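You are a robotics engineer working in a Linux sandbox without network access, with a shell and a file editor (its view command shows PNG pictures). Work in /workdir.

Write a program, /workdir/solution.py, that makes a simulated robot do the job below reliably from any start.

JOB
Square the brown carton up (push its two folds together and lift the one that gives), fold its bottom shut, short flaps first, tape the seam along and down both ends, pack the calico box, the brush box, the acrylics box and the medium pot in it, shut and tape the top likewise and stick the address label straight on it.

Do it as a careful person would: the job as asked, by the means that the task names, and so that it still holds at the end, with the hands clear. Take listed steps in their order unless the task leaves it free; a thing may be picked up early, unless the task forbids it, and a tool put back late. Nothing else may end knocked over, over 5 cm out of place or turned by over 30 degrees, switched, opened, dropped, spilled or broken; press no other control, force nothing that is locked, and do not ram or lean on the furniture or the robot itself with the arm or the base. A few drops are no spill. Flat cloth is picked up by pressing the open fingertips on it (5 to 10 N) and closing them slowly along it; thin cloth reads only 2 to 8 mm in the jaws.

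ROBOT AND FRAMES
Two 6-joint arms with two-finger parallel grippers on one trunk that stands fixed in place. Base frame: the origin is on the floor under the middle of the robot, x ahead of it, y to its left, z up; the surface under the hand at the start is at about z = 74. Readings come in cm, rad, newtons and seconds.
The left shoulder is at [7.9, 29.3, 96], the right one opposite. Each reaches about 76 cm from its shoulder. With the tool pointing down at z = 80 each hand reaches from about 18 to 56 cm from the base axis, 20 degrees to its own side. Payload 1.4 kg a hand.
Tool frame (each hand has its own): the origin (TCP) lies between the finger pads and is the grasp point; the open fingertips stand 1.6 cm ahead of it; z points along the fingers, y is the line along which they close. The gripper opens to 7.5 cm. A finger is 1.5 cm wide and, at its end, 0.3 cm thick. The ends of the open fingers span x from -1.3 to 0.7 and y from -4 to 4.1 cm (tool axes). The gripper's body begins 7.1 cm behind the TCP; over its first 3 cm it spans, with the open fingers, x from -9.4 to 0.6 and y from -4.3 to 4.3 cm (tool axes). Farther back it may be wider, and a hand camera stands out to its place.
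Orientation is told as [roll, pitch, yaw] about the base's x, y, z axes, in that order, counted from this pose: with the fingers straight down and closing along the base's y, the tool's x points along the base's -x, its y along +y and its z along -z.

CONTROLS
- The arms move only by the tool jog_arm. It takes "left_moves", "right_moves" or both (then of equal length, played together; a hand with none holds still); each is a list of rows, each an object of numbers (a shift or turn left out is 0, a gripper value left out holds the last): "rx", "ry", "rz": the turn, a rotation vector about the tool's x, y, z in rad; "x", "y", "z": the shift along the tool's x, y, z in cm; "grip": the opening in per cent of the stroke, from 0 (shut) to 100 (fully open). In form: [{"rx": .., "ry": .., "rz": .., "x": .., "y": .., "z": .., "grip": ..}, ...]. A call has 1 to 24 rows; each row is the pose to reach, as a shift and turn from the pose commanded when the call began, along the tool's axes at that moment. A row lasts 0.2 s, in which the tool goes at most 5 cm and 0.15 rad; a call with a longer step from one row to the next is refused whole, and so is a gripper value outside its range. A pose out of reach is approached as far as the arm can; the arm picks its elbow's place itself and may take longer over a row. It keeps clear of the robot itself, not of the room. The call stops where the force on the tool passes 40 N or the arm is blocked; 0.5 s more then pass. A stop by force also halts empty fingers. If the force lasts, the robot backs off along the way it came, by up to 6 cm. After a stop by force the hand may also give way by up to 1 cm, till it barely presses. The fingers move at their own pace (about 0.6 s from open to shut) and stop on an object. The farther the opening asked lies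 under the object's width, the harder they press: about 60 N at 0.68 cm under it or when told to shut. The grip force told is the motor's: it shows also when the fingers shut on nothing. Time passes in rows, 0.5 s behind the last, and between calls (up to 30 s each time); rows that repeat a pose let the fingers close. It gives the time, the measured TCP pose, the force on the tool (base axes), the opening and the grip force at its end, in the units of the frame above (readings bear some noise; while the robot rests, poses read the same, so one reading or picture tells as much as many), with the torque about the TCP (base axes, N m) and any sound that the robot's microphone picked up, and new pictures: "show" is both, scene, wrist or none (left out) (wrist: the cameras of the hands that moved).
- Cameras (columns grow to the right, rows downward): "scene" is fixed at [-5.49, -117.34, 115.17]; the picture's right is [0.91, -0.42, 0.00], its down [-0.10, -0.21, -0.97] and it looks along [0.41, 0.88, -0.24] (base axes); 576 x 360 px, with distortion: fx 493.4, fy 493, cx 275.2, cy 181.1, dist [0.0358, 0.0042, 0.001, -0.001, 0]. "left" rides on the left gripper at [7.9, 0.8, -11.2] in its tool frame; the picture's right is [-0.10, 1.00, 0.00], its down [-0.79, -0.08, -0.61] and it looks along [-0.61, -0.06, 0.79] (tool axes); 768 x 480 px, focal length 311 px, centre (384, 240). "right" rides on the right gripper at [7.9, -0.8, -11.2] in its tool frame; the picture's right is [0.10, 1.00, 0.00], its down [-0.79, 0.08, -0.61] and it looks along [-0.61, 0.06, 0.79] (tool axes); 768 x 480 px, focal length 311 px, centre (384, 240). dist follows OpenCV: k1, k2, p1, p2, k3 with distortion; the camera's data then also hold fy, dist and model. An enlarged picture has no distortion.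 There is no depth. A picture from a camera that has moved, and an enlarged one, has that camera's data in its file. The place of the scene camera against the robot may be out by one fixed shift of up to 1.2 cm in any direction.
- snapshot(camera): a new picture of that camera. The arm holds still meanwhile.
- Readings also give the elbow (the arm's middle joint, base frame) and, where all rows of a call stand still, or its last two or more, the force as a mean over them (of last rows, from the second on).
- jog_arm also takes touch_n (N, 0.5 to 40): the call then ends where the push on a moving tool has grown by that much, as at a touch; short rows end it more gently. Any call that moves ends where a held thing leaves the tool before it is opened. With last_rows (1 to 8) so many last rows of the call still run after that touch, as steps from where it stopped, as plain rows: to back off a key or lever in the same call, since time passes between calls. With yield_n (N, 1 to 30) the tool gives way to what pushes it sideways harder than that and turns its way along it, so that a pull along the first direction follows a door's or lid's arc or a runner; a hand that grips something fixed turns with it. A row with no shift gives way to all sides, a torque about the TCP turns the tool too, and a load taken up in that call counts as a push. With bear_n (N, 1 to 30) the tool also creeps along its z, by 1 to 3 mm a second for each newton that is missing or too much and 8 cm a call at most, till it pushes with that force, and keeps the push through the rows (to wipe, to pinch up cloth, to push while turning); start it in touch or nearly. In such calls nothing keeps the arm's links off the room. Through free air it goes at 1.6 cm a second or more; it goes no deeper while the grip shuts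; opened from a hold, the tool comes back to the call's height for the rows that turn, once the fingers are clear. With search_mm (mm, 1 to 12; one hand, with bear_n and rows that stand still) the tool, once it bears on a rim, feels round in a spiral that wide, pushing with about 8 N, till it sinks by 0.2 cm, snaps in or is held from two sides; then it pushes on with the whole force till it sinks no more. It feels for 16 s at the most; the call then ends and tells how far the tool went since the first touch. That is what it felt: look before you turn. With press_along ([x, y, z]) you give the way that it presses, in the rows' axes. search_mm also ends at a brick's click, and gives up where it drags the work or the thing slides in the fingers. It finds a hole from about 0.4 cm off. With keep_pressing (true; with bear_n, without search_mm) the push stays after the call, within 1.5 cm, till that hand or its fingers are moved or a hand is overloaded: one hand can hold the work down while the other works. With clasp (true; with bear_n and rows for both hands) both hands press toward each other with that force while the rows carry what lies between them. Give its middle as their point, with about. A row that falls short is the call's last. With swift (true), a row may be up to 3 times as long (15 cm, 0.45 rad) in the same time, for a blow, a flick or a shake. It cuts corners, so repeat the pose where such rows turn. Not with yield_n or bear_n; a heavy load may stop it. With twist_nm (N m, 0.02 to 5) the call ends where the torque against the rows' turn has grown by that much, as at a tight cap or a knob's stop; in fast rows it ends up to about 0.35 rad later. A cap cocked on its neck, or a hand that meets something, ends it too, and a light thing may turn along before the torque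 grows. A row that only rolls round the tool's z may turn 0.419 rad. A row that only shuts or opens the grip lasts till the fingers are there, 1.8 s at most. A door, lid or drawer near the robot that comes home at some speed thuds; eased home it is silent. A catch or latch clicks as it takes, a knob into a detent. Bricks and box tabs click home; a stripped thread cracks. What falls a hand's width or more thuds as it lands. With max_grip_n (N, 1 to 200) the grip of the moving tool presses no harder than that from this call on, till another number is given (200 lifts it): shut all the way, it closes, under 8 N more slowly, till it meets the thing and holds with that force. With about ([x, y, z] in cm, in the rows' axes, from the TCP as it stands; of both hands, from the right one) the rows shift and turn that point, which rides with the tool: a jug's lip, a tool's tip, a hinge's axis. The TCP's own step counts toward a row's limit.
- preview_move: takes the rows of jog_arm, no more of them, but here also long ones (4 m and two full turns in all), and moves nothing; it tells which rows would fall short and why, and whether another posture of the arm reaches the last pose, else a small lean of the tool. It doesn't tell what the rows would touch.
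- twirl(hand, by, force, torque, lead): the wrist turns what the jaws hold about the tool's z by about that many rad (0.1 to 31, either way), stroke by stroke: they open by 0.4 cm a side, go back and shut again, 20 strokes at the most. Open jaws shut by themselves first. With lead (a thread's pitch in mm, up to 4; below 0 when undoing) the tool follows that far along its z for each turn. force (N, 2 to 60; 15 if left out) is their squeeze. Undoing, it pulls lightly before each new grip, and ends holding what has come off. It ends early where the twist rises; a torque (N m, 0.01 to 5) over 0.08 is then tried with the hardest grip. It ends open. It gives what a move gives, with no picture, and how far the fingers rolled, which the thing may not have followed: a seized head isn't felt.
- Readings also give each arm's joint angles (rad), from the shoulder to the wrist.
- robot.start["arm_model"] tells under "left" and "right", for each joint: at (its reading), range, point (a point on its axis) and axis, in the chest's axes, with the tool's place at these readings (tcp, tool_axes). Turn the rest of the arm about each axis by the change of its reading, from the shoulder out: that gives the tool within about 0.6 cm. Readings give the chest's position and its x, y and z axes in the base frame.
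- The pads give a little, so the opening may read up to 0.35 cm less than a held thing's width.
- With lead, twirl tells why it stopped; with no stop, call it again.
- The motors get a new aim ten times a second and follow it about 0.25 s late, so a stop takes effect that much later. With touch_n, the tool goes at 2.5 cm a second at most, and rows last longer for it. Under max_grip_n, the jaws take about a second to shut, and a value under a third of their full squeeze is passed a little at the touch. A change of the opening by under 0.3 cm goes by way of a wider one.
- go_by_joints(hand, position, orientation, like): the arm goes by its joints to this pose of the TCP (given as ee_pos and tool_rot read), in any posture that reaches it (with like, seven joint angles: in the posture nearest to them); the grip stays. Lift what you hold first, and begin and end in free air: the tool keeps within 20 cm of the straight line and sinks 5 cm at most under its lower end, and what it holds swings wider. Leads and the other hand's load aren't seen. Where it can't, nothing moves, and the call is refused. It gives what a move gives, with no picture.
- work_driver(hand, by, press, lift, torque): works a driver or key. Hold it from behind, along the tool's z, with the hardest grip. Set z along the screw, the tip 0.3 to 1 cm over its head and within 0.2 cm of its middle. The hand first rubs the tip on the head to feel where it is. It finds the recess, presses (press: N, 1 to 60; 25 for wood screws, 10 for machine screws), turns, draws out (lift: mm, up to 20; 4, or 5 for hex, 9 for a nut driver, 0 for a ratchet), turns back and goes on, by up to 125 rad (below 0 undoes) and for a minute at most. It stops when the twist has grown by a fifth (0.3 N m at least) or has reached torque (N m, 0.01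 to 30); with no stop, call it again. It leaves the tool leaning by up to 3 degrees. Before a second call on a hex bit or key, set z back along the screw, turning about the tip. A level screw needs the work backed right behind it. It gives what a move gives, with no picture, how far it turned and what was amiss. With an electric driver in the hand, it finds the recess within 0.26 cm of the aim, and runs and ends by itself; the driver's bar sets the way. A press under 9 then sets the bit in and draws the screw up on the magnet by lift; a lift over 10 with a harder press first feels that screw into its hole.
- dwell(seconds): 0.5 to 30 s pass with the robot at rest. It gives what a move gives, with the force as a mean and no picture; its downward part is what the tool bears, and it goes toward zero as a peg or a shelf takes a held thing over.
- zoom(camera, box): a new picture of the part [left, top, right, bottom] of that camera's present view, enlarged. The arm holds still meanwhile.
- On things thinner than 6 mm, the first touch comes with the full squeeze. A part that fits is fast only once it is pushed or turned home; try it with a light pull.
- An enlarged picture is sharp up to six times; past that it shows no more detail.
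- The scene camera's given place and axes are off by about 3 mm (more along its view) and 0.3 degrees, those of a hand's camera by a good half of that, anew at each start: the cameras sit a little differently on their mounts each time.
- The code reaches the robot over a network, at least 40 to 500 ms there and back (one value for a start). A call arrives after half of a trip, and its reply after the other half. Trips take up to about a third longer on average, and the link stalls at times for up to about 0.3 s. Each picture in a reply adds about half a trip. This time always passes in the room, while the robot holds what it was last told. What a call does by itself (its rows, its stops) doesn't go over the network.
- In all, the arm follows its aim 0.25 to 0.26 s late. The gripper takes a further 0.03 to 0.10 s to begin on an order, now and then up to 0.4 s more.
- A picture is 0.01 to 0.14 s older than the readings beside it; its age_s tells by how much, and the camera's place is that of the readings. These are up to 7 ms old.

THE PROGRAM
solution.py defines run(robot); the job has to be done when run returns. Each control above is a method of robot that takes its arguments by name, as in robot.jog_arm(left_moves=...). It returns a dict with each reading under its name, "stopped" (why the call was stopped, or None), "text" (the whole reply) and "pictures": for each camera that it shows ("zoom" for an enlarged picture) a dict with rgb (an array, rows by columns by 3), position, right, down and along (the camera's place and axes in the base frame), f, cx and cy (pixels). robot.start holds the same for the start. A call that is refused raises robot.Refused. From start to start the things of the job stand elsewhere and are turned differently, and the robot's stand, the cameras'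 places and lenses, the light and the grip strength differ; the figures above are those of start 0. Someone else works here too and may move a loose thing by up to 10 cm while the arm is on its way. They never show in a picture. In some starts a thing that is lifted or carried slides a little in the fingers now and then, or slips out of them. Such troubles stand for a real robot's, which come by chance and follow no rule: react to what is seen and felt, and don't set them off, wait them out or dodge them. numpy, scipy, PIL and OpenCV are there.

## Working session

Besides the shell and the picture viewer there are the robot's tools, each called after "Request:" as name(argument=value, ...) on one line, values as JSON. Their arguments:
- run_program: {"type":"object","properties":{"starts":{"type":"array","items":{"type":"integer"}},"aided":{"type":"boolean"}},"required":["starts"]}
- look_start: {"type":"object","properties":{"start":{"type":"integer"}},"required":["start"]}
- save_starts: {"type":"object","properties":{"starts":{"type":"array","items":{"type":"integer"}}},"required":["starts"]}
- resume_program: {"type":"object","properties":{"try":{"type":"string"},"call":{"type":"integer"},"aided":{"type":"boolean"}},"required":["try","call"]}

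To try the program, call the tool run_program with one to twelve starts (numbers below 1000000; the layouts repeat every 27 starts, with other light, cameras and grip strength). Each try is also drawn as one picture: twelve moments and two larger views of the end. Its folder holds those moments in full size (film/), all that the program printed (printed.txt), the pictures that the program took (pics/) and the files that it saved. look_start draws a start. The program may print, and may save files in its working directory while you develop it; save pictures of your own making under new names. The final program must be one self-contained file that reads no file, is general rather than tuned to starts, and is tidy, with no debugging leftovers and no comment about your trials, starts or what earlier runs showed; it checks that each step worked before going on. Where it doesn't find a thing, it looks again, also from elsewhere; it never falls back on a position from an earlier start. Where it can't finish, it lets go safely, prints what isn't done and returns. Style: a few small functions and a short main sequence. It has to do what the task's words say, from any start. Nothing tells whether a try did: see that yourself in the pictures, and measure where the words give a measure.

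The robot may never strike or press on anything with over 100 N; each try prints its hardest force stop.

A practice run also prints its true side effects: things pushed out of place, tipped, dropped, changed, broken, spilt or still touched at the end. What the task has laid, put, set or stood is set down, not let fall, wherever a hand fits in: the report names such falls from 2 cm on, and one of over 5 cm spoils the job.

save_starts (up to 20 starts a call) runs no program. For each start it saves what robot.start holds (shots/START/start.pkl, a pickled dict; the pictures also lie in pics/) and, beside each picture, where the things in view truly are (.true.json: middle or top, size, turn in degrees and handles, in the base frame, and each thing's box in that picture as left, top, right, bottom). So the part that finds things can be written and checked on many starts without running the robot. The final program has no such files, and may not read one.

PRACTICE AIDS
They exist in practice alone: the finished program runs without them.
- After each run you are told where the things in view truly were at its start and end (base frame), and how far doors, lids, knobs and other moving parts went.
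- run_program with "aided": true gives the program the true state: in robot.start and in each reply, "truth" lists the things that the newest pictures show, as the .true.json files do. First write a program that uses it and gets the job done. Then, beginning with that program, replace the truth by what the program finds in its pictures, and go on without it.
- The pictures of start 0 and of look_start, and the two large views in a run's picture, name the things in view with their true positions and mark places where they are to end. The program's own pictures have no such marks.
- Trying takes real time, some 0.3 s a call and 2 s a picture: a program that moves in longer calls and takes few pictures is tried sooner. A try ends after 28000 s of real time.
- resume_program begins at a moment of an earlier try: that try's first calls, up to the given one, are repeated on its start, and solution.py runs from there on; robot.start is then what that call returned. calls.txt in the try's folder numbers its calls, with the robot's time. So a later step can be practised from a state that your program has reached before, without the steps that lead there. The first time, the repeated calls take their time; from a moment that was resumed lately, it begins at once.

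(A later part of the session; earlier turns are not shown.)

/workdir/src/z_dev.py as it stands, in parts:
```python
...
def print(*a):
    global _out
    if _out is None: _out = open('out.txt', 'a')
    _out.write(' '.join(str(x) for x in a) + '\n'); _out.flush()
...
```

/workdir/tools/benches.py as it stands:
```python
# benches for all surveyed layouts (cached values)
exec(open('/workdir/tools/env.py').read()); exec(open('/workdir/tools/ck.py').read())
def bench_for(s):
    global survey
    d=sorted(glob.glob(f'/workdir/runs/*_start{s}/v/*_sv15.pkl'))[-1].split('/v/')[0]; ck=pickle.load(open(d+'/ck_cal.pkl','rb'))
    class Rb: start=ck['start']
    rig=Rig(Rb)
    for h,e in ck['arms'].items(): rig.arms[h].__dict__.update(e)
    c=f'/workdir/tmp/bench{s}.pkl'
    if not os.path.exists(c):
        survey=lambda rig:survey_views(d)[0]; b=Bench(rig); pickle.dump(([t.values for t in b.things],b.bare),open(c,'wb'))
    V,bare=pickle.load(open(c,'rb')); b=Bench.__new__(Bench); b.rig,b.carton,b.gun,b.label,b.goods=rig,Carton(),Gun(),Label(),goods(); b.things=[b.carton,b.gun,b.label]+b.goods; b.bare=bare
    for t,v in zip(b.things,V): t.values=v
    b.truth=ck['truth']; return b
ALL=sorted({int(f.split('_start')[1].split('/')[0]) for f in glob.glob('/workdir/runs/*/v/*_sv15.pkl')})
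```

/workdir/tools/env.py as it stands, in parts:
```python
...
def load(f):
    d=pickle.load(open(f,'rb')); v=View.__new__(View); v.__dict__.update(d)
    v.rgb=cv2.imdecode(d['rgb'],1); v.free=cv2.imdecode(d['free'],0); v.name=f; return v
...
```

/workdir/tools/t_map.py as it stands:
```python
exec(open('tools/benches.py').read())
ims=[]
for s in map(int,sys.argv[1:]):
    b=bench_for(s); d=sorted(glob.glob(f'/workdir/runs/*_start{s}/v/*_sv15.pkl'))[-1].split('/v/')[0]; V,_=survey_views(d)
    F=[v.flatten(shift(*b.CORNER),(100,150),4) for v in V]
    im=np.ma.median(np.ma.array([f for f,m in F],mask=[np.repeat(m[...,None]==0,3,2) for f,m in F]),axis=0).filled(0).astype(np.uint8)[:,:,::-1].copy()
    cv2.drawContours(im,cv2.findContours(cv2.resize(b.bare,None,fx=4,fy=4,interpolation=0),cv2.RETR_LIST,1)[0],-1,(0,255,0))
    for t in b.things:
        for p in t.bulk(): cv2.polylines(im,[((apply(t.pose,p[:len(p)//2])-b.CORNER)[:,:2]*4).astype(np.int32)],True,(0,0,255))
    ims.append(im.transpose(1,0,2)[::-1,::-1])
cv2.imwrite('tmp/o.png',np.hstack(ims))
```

View /workdir/tmp/o.png

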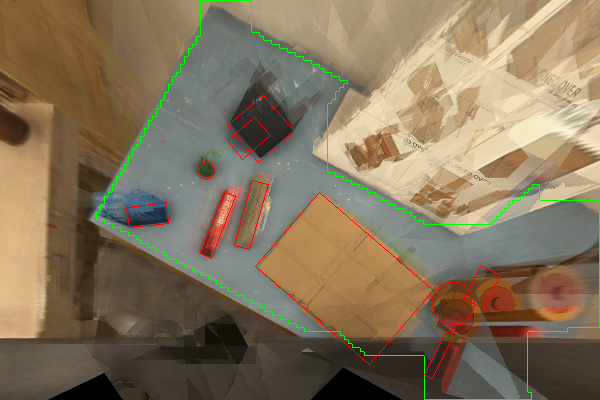

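```bash
cd /workdir && ls shots/19/pics; python3 - <<'EOF'
import json,cv2,numpy as np
for c in ['scene','left','right']:
    for t in json.load(open(f'shots/19/pics/000_{c}.true.json'))['things']:
        if 'flap' not in t['name'] and 'wall' not in t['name']: print(c,t['name'],t.get('centre'),t.get('size'),t.get('yaw'))
a=cv2.resize(cv2.imread('shots/19/pics/000_scene.png'),(768,480)); b=cv2.imread('shots/19/pics/000_right.png')
cv2.imwrite('tmp/o2.png',np.hstack([a,b]))
EOF
python3 tools/t_map.py 0 5 24 25 >/dev/null 2>&1; python3 -c "
import cv2;i=cv2.imread('/workdir/tmp/o.png');cv2.imwrite('/workdir/tmp/o.png',cv2.resize(i,None,fx=.6,fy=.6))"
```

```text
000_left.json
000_left.png
000_left.true.json
000_right.json
000_right.png
000_right.true.json
000_scene.json
000_scene.png
000_scene.true.json
scene brown carton [35.5, -20.7, 74.2] [22.0, 9.6, 0.4] -131.0
scene calico box [46.7, -3.1, 75.8] [17.0, 4.0, 3.6] -16.0
scene brown carton inside None [20.8, 13.8] -131.0
scene brush box [43.9, 5.3, 75.0] [16.5, 3.0, 2.0] -22.0
scene acrylics box [46.5, 22.8, 75.7] [10.0, 5.2, 3.4] 96.0
scene medium pot [57.5, 8.2, 75.9] [4.4, 4.4, 3.8] -144.0
scene address label [65.8, -2.6, 81.5] [6.0, 9.0, 0.0] -140.0
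scene carton leaflet [59.5, -41.6, 87.3] [42.0, 19.3, 26.5] -119.0
left brown carton [35.5, -20.7, 74.2] [22.0, 9.6, 0.4] -131.0
left calico box [46.7, -3.1, 75.8] [17.0, 4.0, 3.6] -16.0
left brown carton inside None [20.8, 13.8] -131.0
left brush box [43.9, 5.3, 75.0] [16.5, 3.0, 2.0] -22.0
left acrylics box [46.5, 22.8, 75.7] [10.0, 5.2, 3.4] 96.0
left medium pot [57.5, 8.2, 75.9] [4.4, 4.4, 3.8] -144.0
left address label [65.8, -2.6, 81.5] [6.0, 9.0, 0.0] -140.0
left carton leaflet [59.5, -41.6, 87.3] [42.0, 19.3, 26.5] -119.0
right brown carton [35.5, -20.7, 74.2] [22.0, 9.6, 0.4] -131.0
right calico box [46.7, -3.1, 75.8] [17.0, 4.0, 3.6] -16.0
right brown carton inside None [20.8, 13.8] -131.0
right brush box [43.9, 5.3, 75.0] [16.5, 3.0, 2.0] -22.0
right acrylics box [46.5, 22.8, 75.7] [10.0, 5.2, 3.4] 96.0
right medium pot [57.5, 8.2, 75.9] [4.4, 4.4, 3.8] -144.0
right address label [65.8, -2.6, 81.5] [6.0, 9.0, 0.0] -140.0
right carton leaflet [59.5, -41.6, 87.3] [42.0, 19.3, 26.5] -119.0
```

View /workdir/tmp/o2.png

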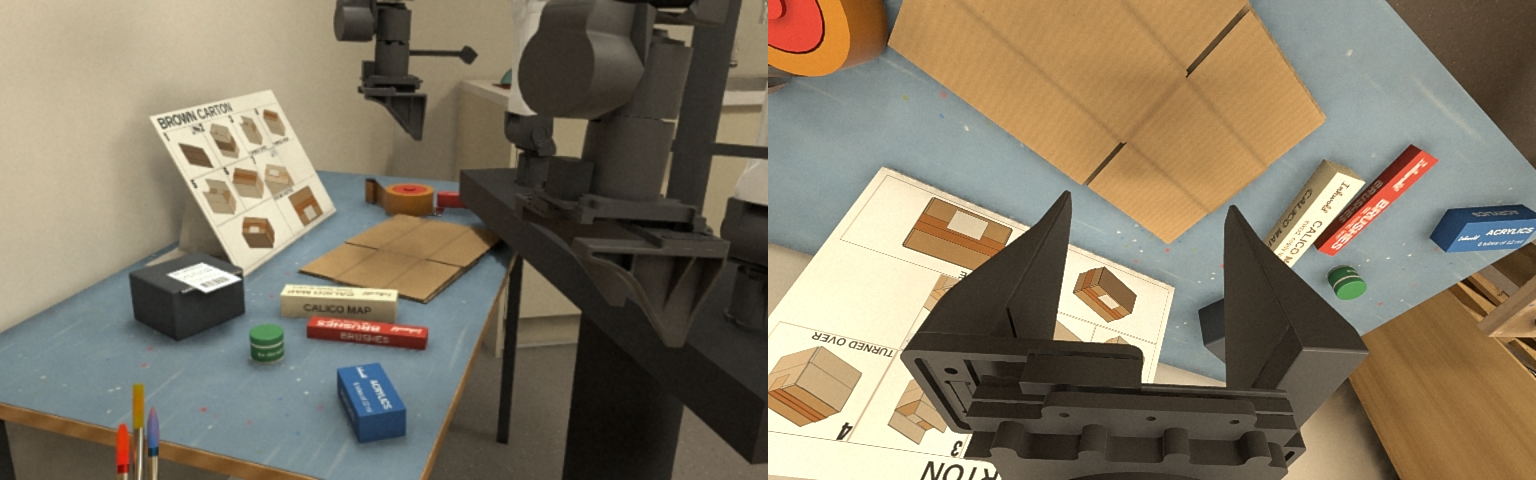

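View /workdir/tmp/o.png

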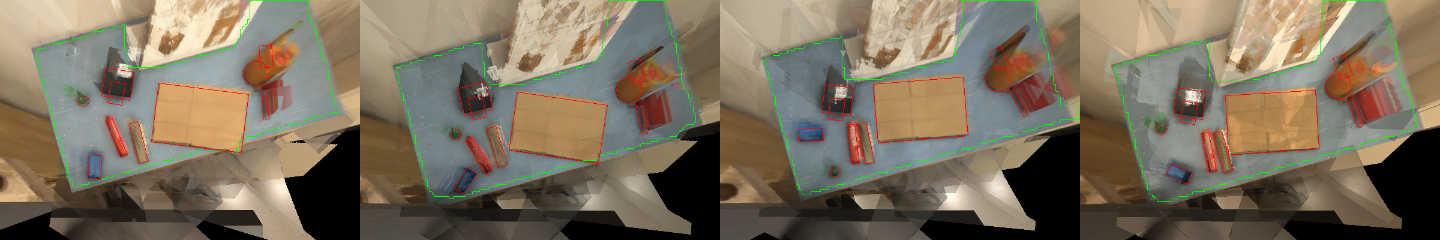

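```bash
cd /workdir && ./go end && ./dryall 121 128 2>&1 | tail -8
```

```text
17:07:02
lean along_seam left n=2: 121: -11 , 128: -9 
run_tape>along_seam LR n=2: 121: 3.1 tipA-groller, 128: 3.1 tipA-groller
down_near_end>roll rK n=2: 121: 2.0 motor-trunk, 128: 2.0 motor-trunk
roll_to>roll rK n=2: 121: 1.7 motor-trunk, 128: 1.7 motor-trunk
carry>take lE n=1: 121: 0.4 finB-addre1
set_walls blockl n=1: 128: -0.9 F13
next_lift>lift_carton lC n=1: 128: -1.4 body-carton4
brace blockl n=1: 128: -0.2 F19
```

Request:
run_program(starts=[132,133,135,136,137,138,142,144,148,151,155,156], aided=true)

```text
start 132: the program ran to its end; ended at 1422 s after 612 calls; force stops 0; side effects: none; picture: runs/118_start132/film.png
truly, at the start (base frame, cm): brown carton middle [53.8, -16.2, 74.2], turned -85.0 degrees; calico box middle [40.3, -0.6, 75.8], turned 12.0 degrees; brown carton inside top [49.6, -16.6, 81.8], turned -85.0 degrees; brush box middle [39.9, 4.5, 75.0], turned 8.0 degrees; acrylics box middle [43.7, 22.1, 75.7], turned 93.0 degrees; medium pot middle [28.4, 12.0, 75.9], turned -133.0 degrees; address label middle [54.6, 11.4, 81.5], turned -97.0 degrees; used flat brush middle [21.6, 50.6, 84.6], turned -45.0 degrees; used round brush middle [20.6, 50.2, 84.1], turned -45.0 degrees; brown brush pot middle [19.8, 52.3, 80.2], turned -45.0 degrees; brown carton front bottom flap middle [45.2, -16.9, 74.2], turned to 0.0 degrees (shut 90.0, open 0.0); brown carton left bottom flap middle [45.3, -13.4, 74.8], turned to 0.0 degrees (shut 90.0, open 0.0); brown carton back bottom flap middle [46.4, -31.8, 75.1], turned to 0.0 degrees (shut 90.0, open 0.0); brown carton right bottom flap middle [47.1, -35.3, 74.4], turned to -0.0 degrees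 (shut 90.0, open 0.0); brown carton left wall middle [53.5, -12.7, 74.8], turned to 2.0 degrees (shut 90.0, open 0.0); brown carton back wall middle [55.0, -31.1, 75.1], turned to 178.0 degrees (shut 90.0, open 0.0)
truly, at the end (base frame, cm): brown carton middle [53.5, -10.7, 79.0], turned -41.0 degrees; address label middle [50.0, -11.6, 84.0], turned -129.0 degrees; used round brush middle [20.6, 50.2, 84.1], turned -45.0 degrees; used flat brush middle [21.6, 50.6, 84.6], turned -45.0 degrees; used filbert brush middle [21.7, 51.8, 83.6], turned -45.0 degrees; brown brush pot middle [19.8, 52.3, 80.2], turned -45.0 degrees; brown carton back top flap middle [46.0, -19.5, 83.8], turned to 89.9 degrees (shut 90.0, open 0.0); brown carton back wall middle [43.5, -22.4, 79.0], turned to 90.1 degrees (shut 90.0, open 0.0); brown carton right top flap middle [54.1, -21.3, 83.4], turned to 89.9 degrees (shut 90.0, open 0.0); brown carton front top flap middle [51.0, -13.6, 83.8], turned to 90.2 degrees (shut 90.0, open 0.0); brown carton back bottom flap middle [46.0, -19.5, 74.2], turned to 90.0 degrees (shut 90.0, open 0.0); brown carton left wall middle [40.0, -9.2, 79.0], turned to 89.9 degrees (shut 90.0, open 0.0); brown carton right wall middle [57.0, -23.8, 79.0], turned to 89.9 degrees (shut 90.0, open 0.0)
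truly, parts that move: brown carton front bottom flap turns from 90 (shut) to 0 (open) degrees: 0 at the start, 0 to 90.3 on the way, 90 at the end; brown carton left bottom flap turns from 90 (shut) to 0 (open) degrees: 0 at the start, 0 to 106.8 on the way, 89.7 at the end; brown carton back bottom flap turns from 90 (shut) to 0 (open) degrees: 0 at the start, 0 to 90.3 on the way, 90 at the end; brown carton right bottom flap turns from 90 (shut) to 0 (open) degrees: -0 at the start, -0 to 112.4 on the way, 89.7 at the end; brown carton left wall turns from 90 (shut) to 0 (open) degrees: 2 at the start, 2 to 135 on the way, 89.9 at the end; brown carton back wall turns from 90 (shut) to 0 (open) degrees: 178 at the start, 45 to 178 on the way, 90.1 at the end; brown carton left top flap turns from 90 (shut) to 0 (open) degrees: 0 at the start, 0 to 108.2 on the way, 89.8 at the end; brown carton front top flap turns from 90 (shut) to 0 (open) degrees: 0 at the start, -1.4 to 90.2 on the way, 90.2 at the end

start 133: the program ran to its end; ended at 1257 s after 513 calls; force stops 0; side effects: none; picture: runs/118_start133/film.png
truly, at the start (base frame, cm): brown carton middle [48.7, -12.6, 74.2], turned -87.0 degrees; calico box middle [36.6, 0.4, 75.8], turned 16.0 degrees; brown carton inside top [44.5, -12.9, 81.8], turned -87.0 degrees; brush box middle [36.8, 6.3, 75.0], turned 11.0 degrees; acrylics box middle [27.7, 18.4, 75.7], turned -111.0 degrees; medium pot middle [46.3, 25.9, 75.9], turned 19.0 degrees; address label middle [53.1, 14.5, 81.5], turned -98.0 degrees; brown carton left bottom flap middle [40.2, -9.6, 74.8], turned to 0.0 degrees (shut 90.0, open 0.0); brown carton front bottom flap middle [40.0, -13.1, 74.2], turned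 to 0.0 degrees (shut 90.0, open 0.0); brown carton left wall middle [48.5, -9.1, 74.8], turned to 2.0 degrees (shut 90.0, open 0.0); brown carton back bottom flap middle [40.9, -28.1, 75.1], turned to 0.0 degrees (shut 90.0, open 0.0); label feeder middle [56.9, 14.0, 77.7], turned -98.0 degrees; brown carton right bottom flap middle [41.5, -31.6, 74.4], turned to -0.0 degrees (shut 90.0, open 0.0); brown carton back wall middle [49.5, -27.6, 75.1], turned to 178.0 degrees (shut 90.0, open 0.0); brown carton left top flap middle [56.7, -8.6, 74.8], turned to 0.0 degrees (shut 90.0, open 0.0); brown carton right wall middle [49.8, -31.1, 74.4], turned to 2.0 degrees (shut 90.0, open 0.0)
truly, at the end (base frame, cm): brown carton middle [52.9, -10.5, 79.0], turned -43.0 degrees; address label middle [48.9, -12.0, 84.0], turned -133.0 degrees; used round brush middle [17.0, 53.8, 84.1], turned -45.0 degrees; used flat brush middle [18.0, 54.1, 84.6], turned -45.0 degrees; used filbert brush middle [18.2, 55.3, 83.6], turned -45.0 degrees; brown carton back top flap middle [44.8, -18.8, 83.8], turned to 89.9 degrees (shut 90.0, open 0.0); brown carton back wall middle [42.2, -21.6, 79.0], turned to 88.7 degrees (shut 90.0, open 0.0); brown brush pot middle [16.3, 55.9, 80.2], turned -45.0 degrees; brown carton right top flap middle [53.0, -21.0, 83.4], turned to 89.9 degrees (shut 90.0, open 0.0); brown carton front top flap middle [50.3, -13.3, 83.8], turned to 90.2 degrees (shut 90.0, open 0.0); brown carton back bottom flap middle [44.8, -18.8, 74.2], turned to 90.0 degrees (shut 90.0, open 0.0); brown carton right wall middle [55.7, -23.7, 79.0], turned to 91.3 degrees (shut 90.0, open 0.0); brown carton left wall middle [39.3, -8.5, 79.0], turned to 91.3 degrees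 (shut 90.0, open 0.0)
truly, parts that move: brown carton left bottom flap turns from 90 (shut) to 0 (open) degrees: 0 at the start, 0 to 110 on the way, 89.7 at the end; brown carton front bottom flap turns from 90 (shut) to 0 (open) degrees: 0 at the start, 0 to 90.3 on the way, 90 at the end; brown carton left wall turns from 90 (shut) to 0 (open) degrees: 2 at the start, 2 to 135 on the way, 91.3 at the end; brown carton back bottom flap turns from 90 (shut) to 0 (open) degrees: 0 at the start, -1.2 to 90.3 on the way, 90 at the end; brown carton right bottom flap turns from 90 (shut) to 0 (open) degrees: -0 at the start, -0 to 115.1 on the way, 89.7 at the end; brown carton back wall turns from 90 (shut) to 0 (open) degrees: 178 at the start, 45 to 178 on the way, 88.7 at the end; brown carton left top flap turns from 90 (shut) to 0 (open) degrees: 0 at the start, -0.3 to 107 on the way, 89.9 at the end; brown carton right wall turns from 90 (shut) to 0 (open) degrees: 2 at the start, 2 to 135 on the way, 91.3 at the end

start 135: the program ran to its end; ended at 1301 s after 479 calls; force stops 1, the hardest at 40 N; side effects: kit medium on the floor; picture: runs/118_start135/film.png
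truly, at the start (base frame, cm): brown carton middle [52.0, -15.9, 74.2], turned -97.0 degrees; calico box middle [40.8, 2.0, 75.8], turned 14.0 degrees; brown carton inside top [47.8, -15.3, 81.8], turned -97.0 degrees; brush box middle [42.7, 11.3, 75.0], turned 22.0 degrees; acrylics box middle [30.5, 20.4, 75.7], turned 176.0 degrees; medium pot middle [58.1, 25.1, 75.9], turned -75.0 degrees; address label middle [61.5, 11.3, 81.5], turned -99.0 degrees; used flat brush middle [25.1, 54.1, 84.6], turned -45.0 degrees; used round brush middle [24.1, 53.8, 84.1], turned -45.0 degrees; used filbert brush middle [25.2, 55.3, 83.6], turned -45.0 degrees; brown brush pot middle [23.3, 55.9, 80.2], turned -45.0 degrees; brown carton front bottom flap middle [43.4, -14.8, 74.2], turned to 0.0 degrees (shut 90.0, open 0.0); brown carton left bottom flap middle [44.3, -11.3, 74.8], turned to 0.0 degrees (shut 90.0, open 0.0); brown carton back bottom flap middle [41.5, -29.6, 75.1], turned to 0.0 degrees (shut 90.0, open 0.0); brown carton right bottom flap middle [41.5, -33.2, 74.4], turned to -0.0 degrees (shut 90.0, open 0.0); brown carton left wall middle [52.5, -12.4, 74.8], turned to 2.0 degrees (shut 90.0, open 0.0)
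truly, at the end (base frame, cm): brown carton middle [52.2, -9.4, 79.0], turned -42.0 degrees; brush box middle [43.0, -18.5, 79.3], turned -42.0 degrees; address label middle [61.5, 11.3, 81.5], turned -99.0 degrees; used round brush middle [24.1, 53.8, 84.1], turned -45.0 degrees; used flat brush middle [25.1, 54.1, 84.6], turned -45.0 degrees; brown carton back top flap middle [41.8, -20.7, 87.6], turned to 0.3 degrees (shut 90.0, open 0.0); used filbert brush middle [25.2, 55.3, 83.6], turned -45.0 degrees; brown brush pot middle [23.3, 55.9, 80.2], turned -45.0 degrees; brown carton back wall middle [41.8, -20.7, 79.0], turned to 89.5 degrees (shut 90.0, open 0.0); brown carton right top flap middle [55.3, -22.6, 87.2], turned to -0.0 degrees (shut 90.0, open 0.0); brown carton left top flap middle [38.6, -7.5, 87.2], turned to -1.5 degrees (shut 90.0, open 0.0); brown carton back bottom flap middle [44.4, -17.9, 74.2], turned to 90.1 degrees (shut 90.0, open 0.0); brown carton right wall middle [55.3, -22.6, 79.0], turned to 90.5 degrees (shut 90.0, open 0.0); brown carton left wall middle [38.7, -7.6, 79.0], turned to 90.5 degrees (shut 90.0, open 0.0); red tape gun middle [58.3, -47.8, 76.9], turned 43.0 degrees; brown carton front top flap middle [52.3, -9.3, 87.6], turned to -1.4 degrees (shut 90.0, open 0.0)
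truly, parts that move: brown carton front bottom flap turns from 90 (shut) to 0 (open) degrees: 0 at the start, 0 to 90.3 on the way, 90.1 at the end; brown carton left bottom flap turns from 90 (shut) to 0 (open) degrees: 0 at the start, 0 to 115.1 on the way, 89.8 at the end; brown carton back bottom flap turns from 90 (shut) to 0 (open) degrees: 0 at the start, -1.2 to 90.3 on the way, 90.1 at the end; brown carton right bottom flap turns from 90 (shut) to 0 (open) degrees: -0 at the start, -0 to 118.7 on the way, 89.8 at the end; brown carton left wall turns from 90 (shut) to 0 (open) degrees: 2 at the start, 2 to 135 on the way, 90.5 at the end; brown carton back wall turns from 90 (shut) to 0 (open) degrees: 178 at the start, 45 to 178 on the way, 89.5 at the end; brown carton left top flap turns from 90 (shut) to 0 (open) degrees: 0 at the start, -1.5 to 1.3 on the way, -1.5 at the end; brown carton front top flap turns from 90 (shut) to 0 (open) degrees: 0 at the start, -1.4 to 5.5 on the way, -1.4 at the end

start 136: the program ran to its end; ended at 1199 s after 513 calls; force stops 0; side effects: none; picture: runs/118_start136/film.png
truly, at the start (base frame, cm): brown carton middle [52.3, -15.9, 74.2], turned -78.0 degrees; calico box middle [35.0, -1.7, 75.8], turned 29.0 degrees; brown carton inside top [48.1, -16.8, 81.8], turned -78.0 degrees; brush box middle [35.4, 5.4, 75.0], turned 13.0 degrees; acrylics box middle [26.8, 19.9, 75.7], turned -138.0 degrees; medium pot middle [38.7, 26.0, 75.9], turned -125.0 degrees; address label middle [45.8, 15.9, 81.5], turned -57.0 degrees; brown carton left bottom flap middle [43.5, -14.2, 74.8], turned to 0.0 degrees (shut 90.0, open 0.0); brown carton front bottom flap middle [43.8, -17.7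, 74.2], turned to 0.0 degrees (shut 90.0, open 0.0); label feeder middle [49.0, 17.9, 77.7], turned -57.0 degrees; brown carton left wall middle [51.5, -12.5, 74.8], turned to 2.0 degrees (shut 90.0, open 0.0); brown carton back bottom flap middle [47.0, -32.4, 75.1], turned to 0.0 degrees (shut 90.0, open 0.0); brown carton right bottom flap middle [48.1, -35.7, 74.4], turned to -0.0 degrees (shut 90.0, open 0.0); brown carton left top flap middle [59.6, -10.8, 74.8], turned to 0.0 degrees (shut 90.0, open 0.0); brown carton back wall middle [55.4, -30.6, 75.1], turned to 178.0 degrees (shut 90.0, open 0.0); brown carton front top flap middle [60.7, -14.1, 74.2], turned to 0.0 degrees (shut 90.0, open 0.0)
truly, at the end (base frame, cm): brown carton middle [52.9, -10.3, 79.0], turned -40.0 degrees; address label middle [48.9, -12.6, 84.0], turned -128.0 degrees; used round brush middle [17.0, 53.8, 84.1], turned -45.0 degrees; used flat brush middle [18.0, 54.1, 84.6], turned -45.0 degrees; used filbert brush middle [18.2, 55.3, 83.6], turned -45.0 degrees; brown carton back top flap middle [45.5, -19.1, 83.8], turned to 89.8 degrees (shut 90.0, open 0.0); brown carton back wall middle [43.0, -22.0, 79.0], turned to 89.6 degrees (shut 90.0, open 0.0); brown brush pot middle [16.3, 55.9, 80.2], turned -45.0 degrees; brown carton left top flap middle [42.3, -11.5, 83.4], turned to 89.7 degrees (shut 90.0, open 0.0); brown carton right top flap middle [53.7, -20.8, 83.4], turned to 89.7 degrees (shut 90.0, open 0.0); brown carton back bottom flap middle [45.5, -19.1, 74.2], turned to 90.0 degrees (shut 90.0, open 0.0); brown carton front top flap middle [50.5, -13.2, 83.8], turned to 90.0 degrees (shut 90.0, open 0.0); brown carton left wall middle [39.4, -9.0, 79.0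], turned to 90.4 degrees (shut 90.0, open 0.0); label feeder middle [49.0, 17.9, 77.7], turned -57.0 degrees
truly, parts that move: brown carton left bottom flap turns from 90 (shut) to 0 (open) degrees: 0 at the start, 0 to 113.2 on the way, 89.7 at the end; brown carton front bottom flap turns from 90 (shut) to 0 (open) degrees: 0 at the start, 0 to 90.3 on the way, 90 at the end; brown carton left wall turns from 90 (shut) to 0 (open) degrees: 2 at the start, 2 to 135 on the way, 90.4 at the end; brown carton back bottom flap turns from 90 (shut) to 0 (open) degrees: 0 at the start, -0.1 to 90.2 on the way, 90 at the end; brown carton right bottom flap turns from 90 (shut) to 0 (open) degrees: -0 at the start, -0 to 123.3 on the way, 89.7 at the end; brown carton left top flap turns from 90 (shut) to 0 (open) degrees: 0 at the start, 0 to 111.6 on the way, 89.7 at the end; brown carton back wall turns from 90 (shut) to 0 (open) degrees: 178 at the start, 45 to 178 on the way, 89.6 at the end; brown carton front top flap turns from 90 (shut) to 0 (open) degrees: 0 at the start, -1.5 to 90 on the way, 90 at the end

start 137: the program ran to its end; ended at 1342 s after 574 calls; force stops 0; side effects: none; picture: runs/118_start137/film.png
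truly, at the start (base frame, cm): brown carton middle [46.9, -5.2, 74.2], turned -77.0 degrees; calico box middle [37.0, 10.6, 75.8], turned 11.0 degrees; brown carton inside top [42.8, -6.1, 81.8], turned -77.0 degrees; brush box middle [33.8, 16.9, 75.0], turned 14.0 degrees; acrylics box middle [24.0, 24.3, 75.7], turned -137.0 degrees; medium pot middle [39.2, 31.7, 75.9], turned 147.0 degrees; address label middle [48.4, 24.0, 81.5], turned -55.0 degrees; brown carton left bottom flap middle [38.0, -3.6, 74.8], turned to 0.0 degrees (shut 90.0, open 0.0); brown carton front bottom flap middle [38.4, -7.1, 74.2], turned to 0.0 degrees (shut 90.0, open 0.0); brown carton back bottom flap middle [41.8, -21.7, 75.1], turned to 0.0 degrees (shut 90.0, open 0.0); brown carton left wall middle [46.1, -1.8, 74.8], turned to 2.0 degrees (shut 90.0, open 0.0); label feeder middle [51.6, 26.2, 77.7], turned -55.0 degrees; brown carton right bottom flap middle [42.9, -25.1, 74.4], turned to -0.0 degrees (shut 90.0, open 0.0); brown carton back wall middle [50.2, -19.8, 75.1], turned to 178.0 degrees (shut 90.0, open 0.0); brown carton right wall middle [51.0, -23.3, 74.4], turned to 2.0 degrees (shut 90.0, open 0.0); brown carton left top flap middle [54.1, 0.1, 74.8], turned to 0.0 degrees (shut 90.0, open 0.0)
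truly, at the end (base frame, cm): address label middle [50.8, -14.2, 84.0], turned -123.0 degrees; brown carton back top flap middle [47.5, -22.2, 83.8], turned to 89.8 degrees (shut 90.0, open 0.0); brown carton back wall middle [45.3, -25.3, 79.0], turned to 89.0 degrees (shut 90.0, open 0.0); used round brush middle [17.0, 60.8, 84.1], turned -45.0 degrees; used flat brush middle [18.0, 61.2, 84.6], turned -45.0 degrees; brown carton left top flap middle [43.7, -14.9, 83.4], turned to 89.7 degrees (shut 90.0, open 0.0); used filbert brush middle [18.2, 62.4, 83.6], turned -45.0 degrees; brown carton right top flap middle [55.9, -23.2, 83.4], turned to 89.7 degrees (shut 90.0, open 0.0); brown carton left wall middle [40.6, -12.7, 79.0], turned to 91.0 degrees (shut 90.0, open 0.0); brown carton front top flap middle [52.1, -16.0, 83.8], turned to 89.9 degrees (shut 90.0, open 0.0); brown carton back bottom flap middle [47.5, -22.2, 74.2], turned to 90.0 degrees (shut 90.0, open 0.0); brown brush pot middle [16.3, 62.9, 80.2], turned -45.0 degrees; label feeder middle [51.6, 26.2, 77.7], turned -55.0 degrees; brown carton right wall middle [59.0, -25.5, 79.0], turned to 91.0 degrees (shut 90.0, open 0.0); red tape gun middle [58.5, -48.3, 76.9], turned 38.0 degrees
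truly, parts that move: brown carton left bottom flap turns from 90 (shut) to 0 (open) degrees: 0 at the start, 0 to 109.9 on the way, 89.7 at the end; brown carton front bottom flap turns from 90 (shut) to 0 (open) degrees: 0 at the start, 0 to 90.3 on the way, 90 at the end; brown carton back bottom flap turns from 90 (shut) to 0 (open) degrees: 0 at the start, -1.3 to 90.3 on the way, 90 at the end; brown carton left wall turns from 90 (shut) to 0 (open) degrees: 2 at the start, 2 to 135 on the way, 91 at the end; brown carton right bottom flap turns from 90 (shut) to 0 (open) degrees: -0 at the start, -0 to 114.2 on the way, 89.7 at the end; brown carton back wall turns from 90 (shut) to 0 (open) degrees: 178 at the start, 45 to 178 on the way, 89 at the end; brown carton right wall turns from 90 (shut) to 0 (open) degrees: 2 at the start, 2 to 135 on the way, 91 at the end; brown carton left top flap turns from 90 (shut) to 0 (open) degrees: 0 at the start, 0 to 111.4 on the way, 89.7 at the end

start 138: the program ran to its end; ended at 1494 s after 606 calls; force stops 0; side effects: none; picture: runs/118_start138/film.png
truly, at the start (base frame, cm): calico box middle [36.6, 0.4, 75.8], turned 16.0 degrees; brown carton inside top [41.7, -12.3, 81.8], turned -77.0 degrees; brush box middle [35.1, 10.4, 75.0], turned 3.0 degrees; acrylics box middle [31.1, 26.1, 75.7], turned 119.0 degrees; medium pot middle [45.2, 18.5, 75.9], turned -107.0 degrees; address label middle [55.5, 13.6, 81.5], turned -74.0 degrees; brown carton left bottom flap middle [37.0, -9.8, 74.8], turned to 0.0 degrees (shut 90.0, open 0.0); brown carton front bottom flap middle [37.4, -13.3, 74.2], turned to 0.0 degrees (shut 90.0, open 0.0); brown carton left wall middle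 [45.1, -8.0, 74.8], turned to 2.0 degrees (shut 90.0, open 0.0); brown carton back bottom flap middle [40.7, -27.9, 75.1], turned to 0.0 degrees (shut 90.0, open 0.0); label feeder middle [59.2, 14.6, 77.7], turned -74.0 degrees; brown carton right bottom flap middle [41.9, -31.3, 74.4], turned to -0.0 degrees (shut 90.0, open 0.0); brown carton back wall middle [49.1, -26.0, 75.1], turned to 178.0 degrees (shut 90.0, open 0.0); brown carton left top flap middle [53.1, -6.2, 74.8], turned to 0.0 degrees (shut 90.0, open 0.0); brown carton front top flap middle [54.3, -9.5, 74.2], turned to 0.0 degrees (shut 90.0, open 0.0); brown carton right wall middle [49.9, -29.5, 74.4], turned to 2.0 degrees (shut 90.0, open 0.0)
truly, at the end (base frame, cm): brown carton middle [53.6, -11.7, 79.0], turned -38.0 degrees; address label middle [50.1, -13.3, 84.0], turned -127.0 degrees; used round brush middle [17.0, 53.8, 84.1], turned -45.0 degrees; used flat brush middle [18.0, 54.1, 84.6], turned -45.0 degrees; used filbert brush middle [18.2, 55.3, 83.6], turned -45.0 degrees; brown carton back top flap middle [46.6, -20.8, 83.8], turned to 89.9 degrees (shut 90.0, open 0.0); brown carton back wall middle [44.3, -23.9, 79.0], turned to 90.2 degrees (shut 90.0, open 0.0); brown brush pot middle [16.3, 55.9, 80.2], turned -45.0 degrees; brown carton left top flap middle [43.1, -13.3, 83.4], turned to 90.0 degrees (shut 90.0, open 0.0); brown carton right top flap middle [54.8, -22.3, 83.4], turned to 90.0 degrees (shut 90.0, open 0.0); brown carton front top flap middle [51.3, -14.7, 83.8], turned to 90.3 degrees (shut 90.0, open 0.0); brown carton back bottom flap middle [46.6, -20.8, 74.2], turned to 90.0 degrees (shut 90.0, open 0.0); brown carton left wall middle [40.1,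 -11.0, 79.0], turned to 89.8 degrees (shut 90.0, open 0.0); brown carton right wall middle [57.8, -24.6, 79.0], turned to 89.8 degrees (shut 90.0, open 0.0); red tape gun middle [58.2, -52.6, 76.9], turned 19.0 degrees
truly, parts that move: brown carton left bottom flap turns from 90 (shut) to 0 (open) degrees: 0 at the start, 0 to 110.4 on the way, 89.7 at the end; brown carton front bottom flap turns from 90 (shut) to 0 (open) degrees: 0 at the start, -0.1 to 90.3 on the way, 90 at the end; brown carton left wall turns from 90 (shut) to 0 (open) degrees: 2 at the start, 2 to 135 on the way, 89.8 at the end; brown carton back bottom flap turns from 90 (shut) to 0 (open) degrees: 0 at the start, -1.2 to 90.3 on the way, 90 at the end; brown carton right bottom flap turns from 90 (shut) to 0 (open) degrees: -0 at the start, -0 to 111.2 on the way, 89.7 at the end; brown carton back wall turns from 90 (shut) to 0 (open) degrees: 178 at the start, 45 to 178 on the way, 90.2 at the end; brown carton left top flap turns from 90 (shut) to 0 (open) degrees: 0 at the start, 0 to 106 on the way, 90 at the end; brown carton front top flap turns from 90 (shut) to 0 (open) degrees: 0 at the start, 0 to 90.3 on the way, 90.3 at the end

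start 142: the program ran to its end; ended at 1442 s after 602 calls; force stops 1, the hardest at 40 N; side effects: none; picture: runs/118_start142/film.png
truly, at the start (base frame, cm): brown carton middle [50.8, -22.6, 74.2], turned -79.0 degrees; calico box middle [43.7, -3.3, 75.8], turned 31.0 degrees; brown carton inside top [46.6, -23.4, 81.8], turned -79.0 degrees; brush box middle [35.1, 4.4, 75.0], turned 37.0 degrees; acrylics box middle [34.3, 23.1, 75.7], turned -121.0 degrees; medium pot middle [54.6, 20.7, 75.9], turned -112.0 degrees; address label middle [59.9, 8.4, 81.5], turned -77.0 degrees; used flat brush middle [21.6, 50.6, 84.6], turned -45.0 degrees; used round brush middle [20.6, 50.2, 84.1], turned -45.0 degrees; used filbert brush middle [21.7, 51.8, 83.6], turned -45.0 degrees; brown brush pot middle [19.8, 52.3, 80.2], turned -45.0 degrees; brown carton left bottom flap middle [42.0, -20.7, 74.8], turned to 0.0 degrees (shut 90.0, open 0.0); brown carton front bottom flap middle [42.3, -24.2, 74.2], turned to 0.0 degrees (shut 90.0, open 0.0); brown carton left wall middle [50.1, -19.1, 74.8], turned to 2.0 degrees (shut 90.0, open 0.0); brown carton back bottom flap middle [45.2, -38.9, 75.1], turned to 0.0 degrees (shut 90.0, open 0.0); brown carton right bottom flap middle [46.3, -42.3, 74.4], turned to -0.0 degrees (shut 90.0, open 0.0)
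truly, at the end (base frame, cm): brown carton middle [53.1, -8.3, 79.0], turned -36.0 degrees; address label middle [50.1, -10.7, 84.0], turned -127.0 degrees; used round brush middle [20.6, 50.2, 84.1], turned -45.0 degrees; used flat brush middle [21.6, 50.6, 84.6], turned -45.0 degrees; used filbert brush middle [21.7, 51.8, 83.6], turned -45.0 degrees; brown brush pot middle [19.8, 52.3, 80.2], turned -45.0 degrees; brown carton back top flap middle [46.2, -17.6, 83.8], turned to 89.8 degrees (shut 90.0, open 0.0); brown carton back wall middle [44.0, -20.7, 79.0], turned to 89.8 degrees (shut 90.0, open 0.0); brown carton right top flap middle [54.5, -18.8, 83.4], turned to 89.8 degrees (shut 90.0, open 0.0); brown carton back bottom flap middle [46.2, -17.6, 74.2], turned to 90.0 degrees (shut 90.0, open 0.0); brown carton left wall middle [39.5, -7.9, 79.0], turned to 90.2 degrees (shut 90.0, open 0.0); brown carton front top flap middle [50.9, -11.4, 83.8], turned to 90.1 degrees (shut 90.0, open 0.0)
truly, parts that move: brown carton left bottom flap turns from 90 (shut) to 0 (open) degrees: 0 at the start, 0 to 104.3 on the way, 89.7 at the end; brown carton front bottom flap turns from 90 (shut) to 0 (open) degrees: 0 at the start, 0 to 90.3 on the way, 90 at the end; brown carton left wall turns from 90 (shut) to 0 (open) degrees: 2 at the start, 2 to 135 on the way, 90.2 at the end; brown carton back bottom flap turns from 90 (shut) to 0 (open) degrees: 0 at the start, -1.1 to 90.3 on the way, 90 at the end; brown carton right bottom flap turns from 90 (shut) to 0 (open) degrees: -0 at the start, -0 to 120.3 on the way, 89.7 at the end; brown carton left top flap turns from 90 (shut) to 0 (open) degrees: 0 at the start, 0 to 106 on the way, 89.8 at the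 end; brown carton front top flap turns from 90 (shut) to 0 (open) degrees: 0 at the start, -1.2 to 90.2 on the way, 90.1 at the end; brown carton back wall turns from 90 (shut) to 0 (open) degrees: 178 at the start, 45 to 178 on the way, 89.8 at the end

start 144: the program ran to its end; ended at 1850 s after 1026 calls; force stops 0; side effects: none; picture: runs/118_start144/film.png
truly, at the start (base frame, cm): brown carton middle [53.7, -18.7, 74.2], turned -81.0 degrees; calico box middle [45.6, 1.4, 75.8], turned 11.0 degrees; brown carton inside top [49.6, -19.4, 81.8], turned -81.0 degrees; brush box middle [38.0, 6.0, 75.0], turned 41.0 degrees; acrylics box middle [32.2, 22.7, 75.7], turned 101.0 degrees; medium pot middle [51.5, 18.0, 75.9], turned 67.0 degrees; address label middle [59.9, 12.6, 81.5], turned -102.0 degrees; used round brush middle [24.1, 53.8, 84.1], turned -45.0 degrees; used flat brush middle [25.1, 54.1, 84.6], turned -45.0 degrees; used filbert brush middle [25.2, 55.3, 83.6], turned -45.0 degrees; brown brush pot middle [23.3, 55.9, 80.2], turned -45.0 degrees; brown carton left bottom flap middle [45.0, -16.5, 74.8], turned to 0.0 degrees (shut 90.0, open 0.0); brown carton front bottom flap middle [45.2, -20.1, 74.2], turned to 0.0 degrees (shut 90.0, open 0.0); brown carton left wall middle [53.2, -15.2, 74.8], turned to 2.0 degrees (shut 90.0, open 0.0); brown carton back bottom flap middle [47.6, -34.9, 75.1], turned to 0.0 degrees (shut 90.0, open 0.0); brown carton right bottom flap middle [48.6, -38.3, 74.4], turned to -0.0 degrees (shut 90.0, open 0.0)
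truly, at the end (base frame, cm): brown carton middle [49.3, -9.8, 79.0], turned -34.0 degrees; calico box middle [44.3, -20.6, 76.7], turned -32.0 degrees; brush box middle [41.8, -20.3, 79.7], turned -33.0 degrees; acrylics box middle [47.5, -14.5, 76.3], turned 144.0 degrees; medium pot middle [46.4, -13.7, 79.8], turned -11.0 degrees; address label middle [59.9, 12.6, 81.5], turned -102.0 degrees; used round brush middle [24.1, 53.8, 84.1], turned -45.0 degrees; used flat brush middle [25.1, 54.1, 84.6], turned -45.0 degrees; used filbert brush middle [25.2, 55.3, 83.6], turned -45.0 degrees; brown carton back top flap middle [42.0, -19.8, 86.1], turned to 52.4 degrees (shut 90.0, open 0.0); brown carton back wall middle [40.3, -22.3, 79.0], turned to 89.0 degrees (shut 90.0, open 0.0); brown brush pot middle [23.3, 55.9, 80.2], turned -45.0 degrees; brown carton left top flap middle [38.7, -11.9, 83.6], turned to 87.9 degrees (shut 90.0, open 0.0); brown carton right top flap middle [50.9, -20.2, 83.6], turned to 87.0 degrees (shut 90.0, open 0.0); brown carton front top flap middle [47.9, -11.7, 86.8], turned to 38.3 degrees (shut 90.0, open 0.0); brown carton back bottom flap middle [42.5, -19.2, 74.2], turned to 90.0 degrees (shut 90.0, open 0.0)
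truly, parts that move: brown carton left bottom flap turns from 90 (shut) to 0 (open) degrees: 0 at the start, 0 to 107.6 on the way, 89.7 at the end; brown carton front bottom flap turns from 90 (shut) to 0 (open) degrees: 0 at the start, -0.1 to 90.3 on the way, 90 at the end; brown carton left wall turns from 90 (shut) to 0 (open) degrees: 2 at the start, 2 to 135 on the way, 91 at the end; brown carton back bottom flap turns from 90 (shut) to 0 (open) degrees: 0 at the start, -12.1 to 90.3 on the way, 90 at the end; brown carton right bottom flap turns from 90 (shut) to 0 (open) degrees: -0 at the start, -0 to 118.3 on the way, 89.7 at the end; brown carton left top flap turns from 90 (shut) to 0 (open) degrees: 0 at the start, -1.1 to 109 on the way, 87.9 at the end; brown carton front top flap turns from 90 (shut) to 0 (open) degrees: 0 at the start, -1 to 71.3 on the way, 38.3 at the end; brown carton back wall turns from 90 (shut) to 0 (open) degrees: 178 at the start, 45 to 178 on the way, 89 at the end

start 148: the program ran to its end; ended at 1449 s after 548 calls; force stops 0; side effects: none; picture: runs/118_start148/film.png
truly, at the start (base frame, cm): brown carton middle [49.5, -22.4, 74.2], turned -78.0 degrees; calico box middle [43.4, -2.2, 75.8], turned 30.0 degrees; brown carton inside top [45.4, -23.3, 81.8], turned -78.0 degrees; brush box middle [39.3, 4.8, 75.0], turned 29.0 degrees; acrylics box middle [28.0, 14.3, 75.7], turned 6.0 degrees; medium pot middle [35.9, 23.1, 75.9], turned -129.0 degrees; address label middle [58.7, 9.2, 81.5], turned -65.0 degrees; brown carton left bottom flap middle [40.7, -20.6, 74.8], turned to 0.0 degrees (shut 90.0, open 0.0); brown carton front bottom flap middle [41.1, -24.2, 74.2],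 turned to 0.0 degrees (shut 90.0, open 0.0); brown carton left wall middle [48.8, -19.0, 74.8], turned to 2.0 degrees (shut 90.0, open 0.0); brown carton back bottom flap middle [44.1, -38.8, 75.1], turned to 0.0 degrees (shut 90.0, open 0.0); brown carton right bottom flap middle [45.1, -42.2, 74.4], turned to -0.0 degrees (shut 90.0, open 0.0); brown carton back wall middle [52.5, -37.1, 75.1], turned to 178.0 degrees (shut 90.0, open 0.0); label feeder middle [62.1, 10.8, 77.7], turned -65.0 degrees; brown carton left top flap middle [56.9, -17.3, 74.8], turned to 0.0 degrees (shut 90.0, open 0.0); brown carton front top flap middle [58.0, -20.7, 74.2], turned to 0.0 degrees (shut 90.0, open 0.0)
truly, at the end (base frame, cm): brown carton middle [52.8, -11.5, 79.0], turned -38.0 degrees; address label middle [48.4, -13.5, 84.0], turned -129.0 degrees; used round brush middle [20.6, 50.2, 84.1], turned -45.0 degrees; used flat brush middle [21.6, 50.6, 84.6], turned -45.0 degrees; used filbert brush middle [21.7, 51.8, 83.6], turned -45.0 degrees; brown carton back top flap middle [45.4, -20.4, 83.8], turned to 89.8 degrees (shut 90.0, open 0.0); brown brush pot middle [19.8, 52.3, 80.2], turned -45.0 degrees; brown carton back wall middle [43.0, -23.4, 79.0], turned to 89.0 degrees (shut 90.0, open 0.0); brown carton right top flap middle [53.7, -21.9, 83.4], turned to 89.8 degrees (shut 90.0, open 0.0); brown carton front top flap middle [50.4, -14.5, 83.8], turned to 90.2 degrees (shut 90.0, open 0.0); brown carton back bottom flap middle [45.4, -20.4, 74.2], turned to 90.0 degrees (shut 90.0, open 0.0); brown carton left wall middle [39.1, -10.5, 79.0], turned to 91.0 degrees (shut 90.0, open 0.0); brown carton right wall middle [56.7, -24.3, 79.0], turned to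 91.0 degrees (shut 90.0, open 0.0)
truly, parts that move: brown carton left bottom flap turns from 90 (shut) to 0 (open) degrees: 0 at the start, 0 to 107.7 on the way, 89.7 at the end; brown carton front bottom flap turns from 90 (shut) to 0 (open) degrees: 0 at the start, 0 to 90.3 on the way, 90 at the end; brown carton left wall turns from 90 (shut) to 0 (open) degrees: 2 at the start, 2 to 135 on the way, 91 at the end; brown carton back bottom flap turns from 90 (shut) to 0 (open) degrees: 0 at the start, -1.2 to 90.3 on the way, 90 at the end; brown carton right bottom flap turns from 90 (shut) to 0 (open) degrees: -0 at the start, -0 to 114.1 on the way, 89.7 at the end; brown carton back wall turns from 90 (shut) to 0 (open) degrees: 178 at the start, 45 to 178 on the way, 89 at the end; brown carton left top flap turns from 90 (shut) to 0 (open) degrees: 0 at the start, 0 to 104.3 on the way, 89.8 at the end; brown carton front top flap turns from 90 (shut) to 0 (open) degrees: 0 at the start, -3.1 to 90.2 on the way, 90.2 at the end

start 151: the program ran to its end; ended at 1549 s after 585 calls; force stops 0; side effects: none; picture: runs/118_start151/film.png
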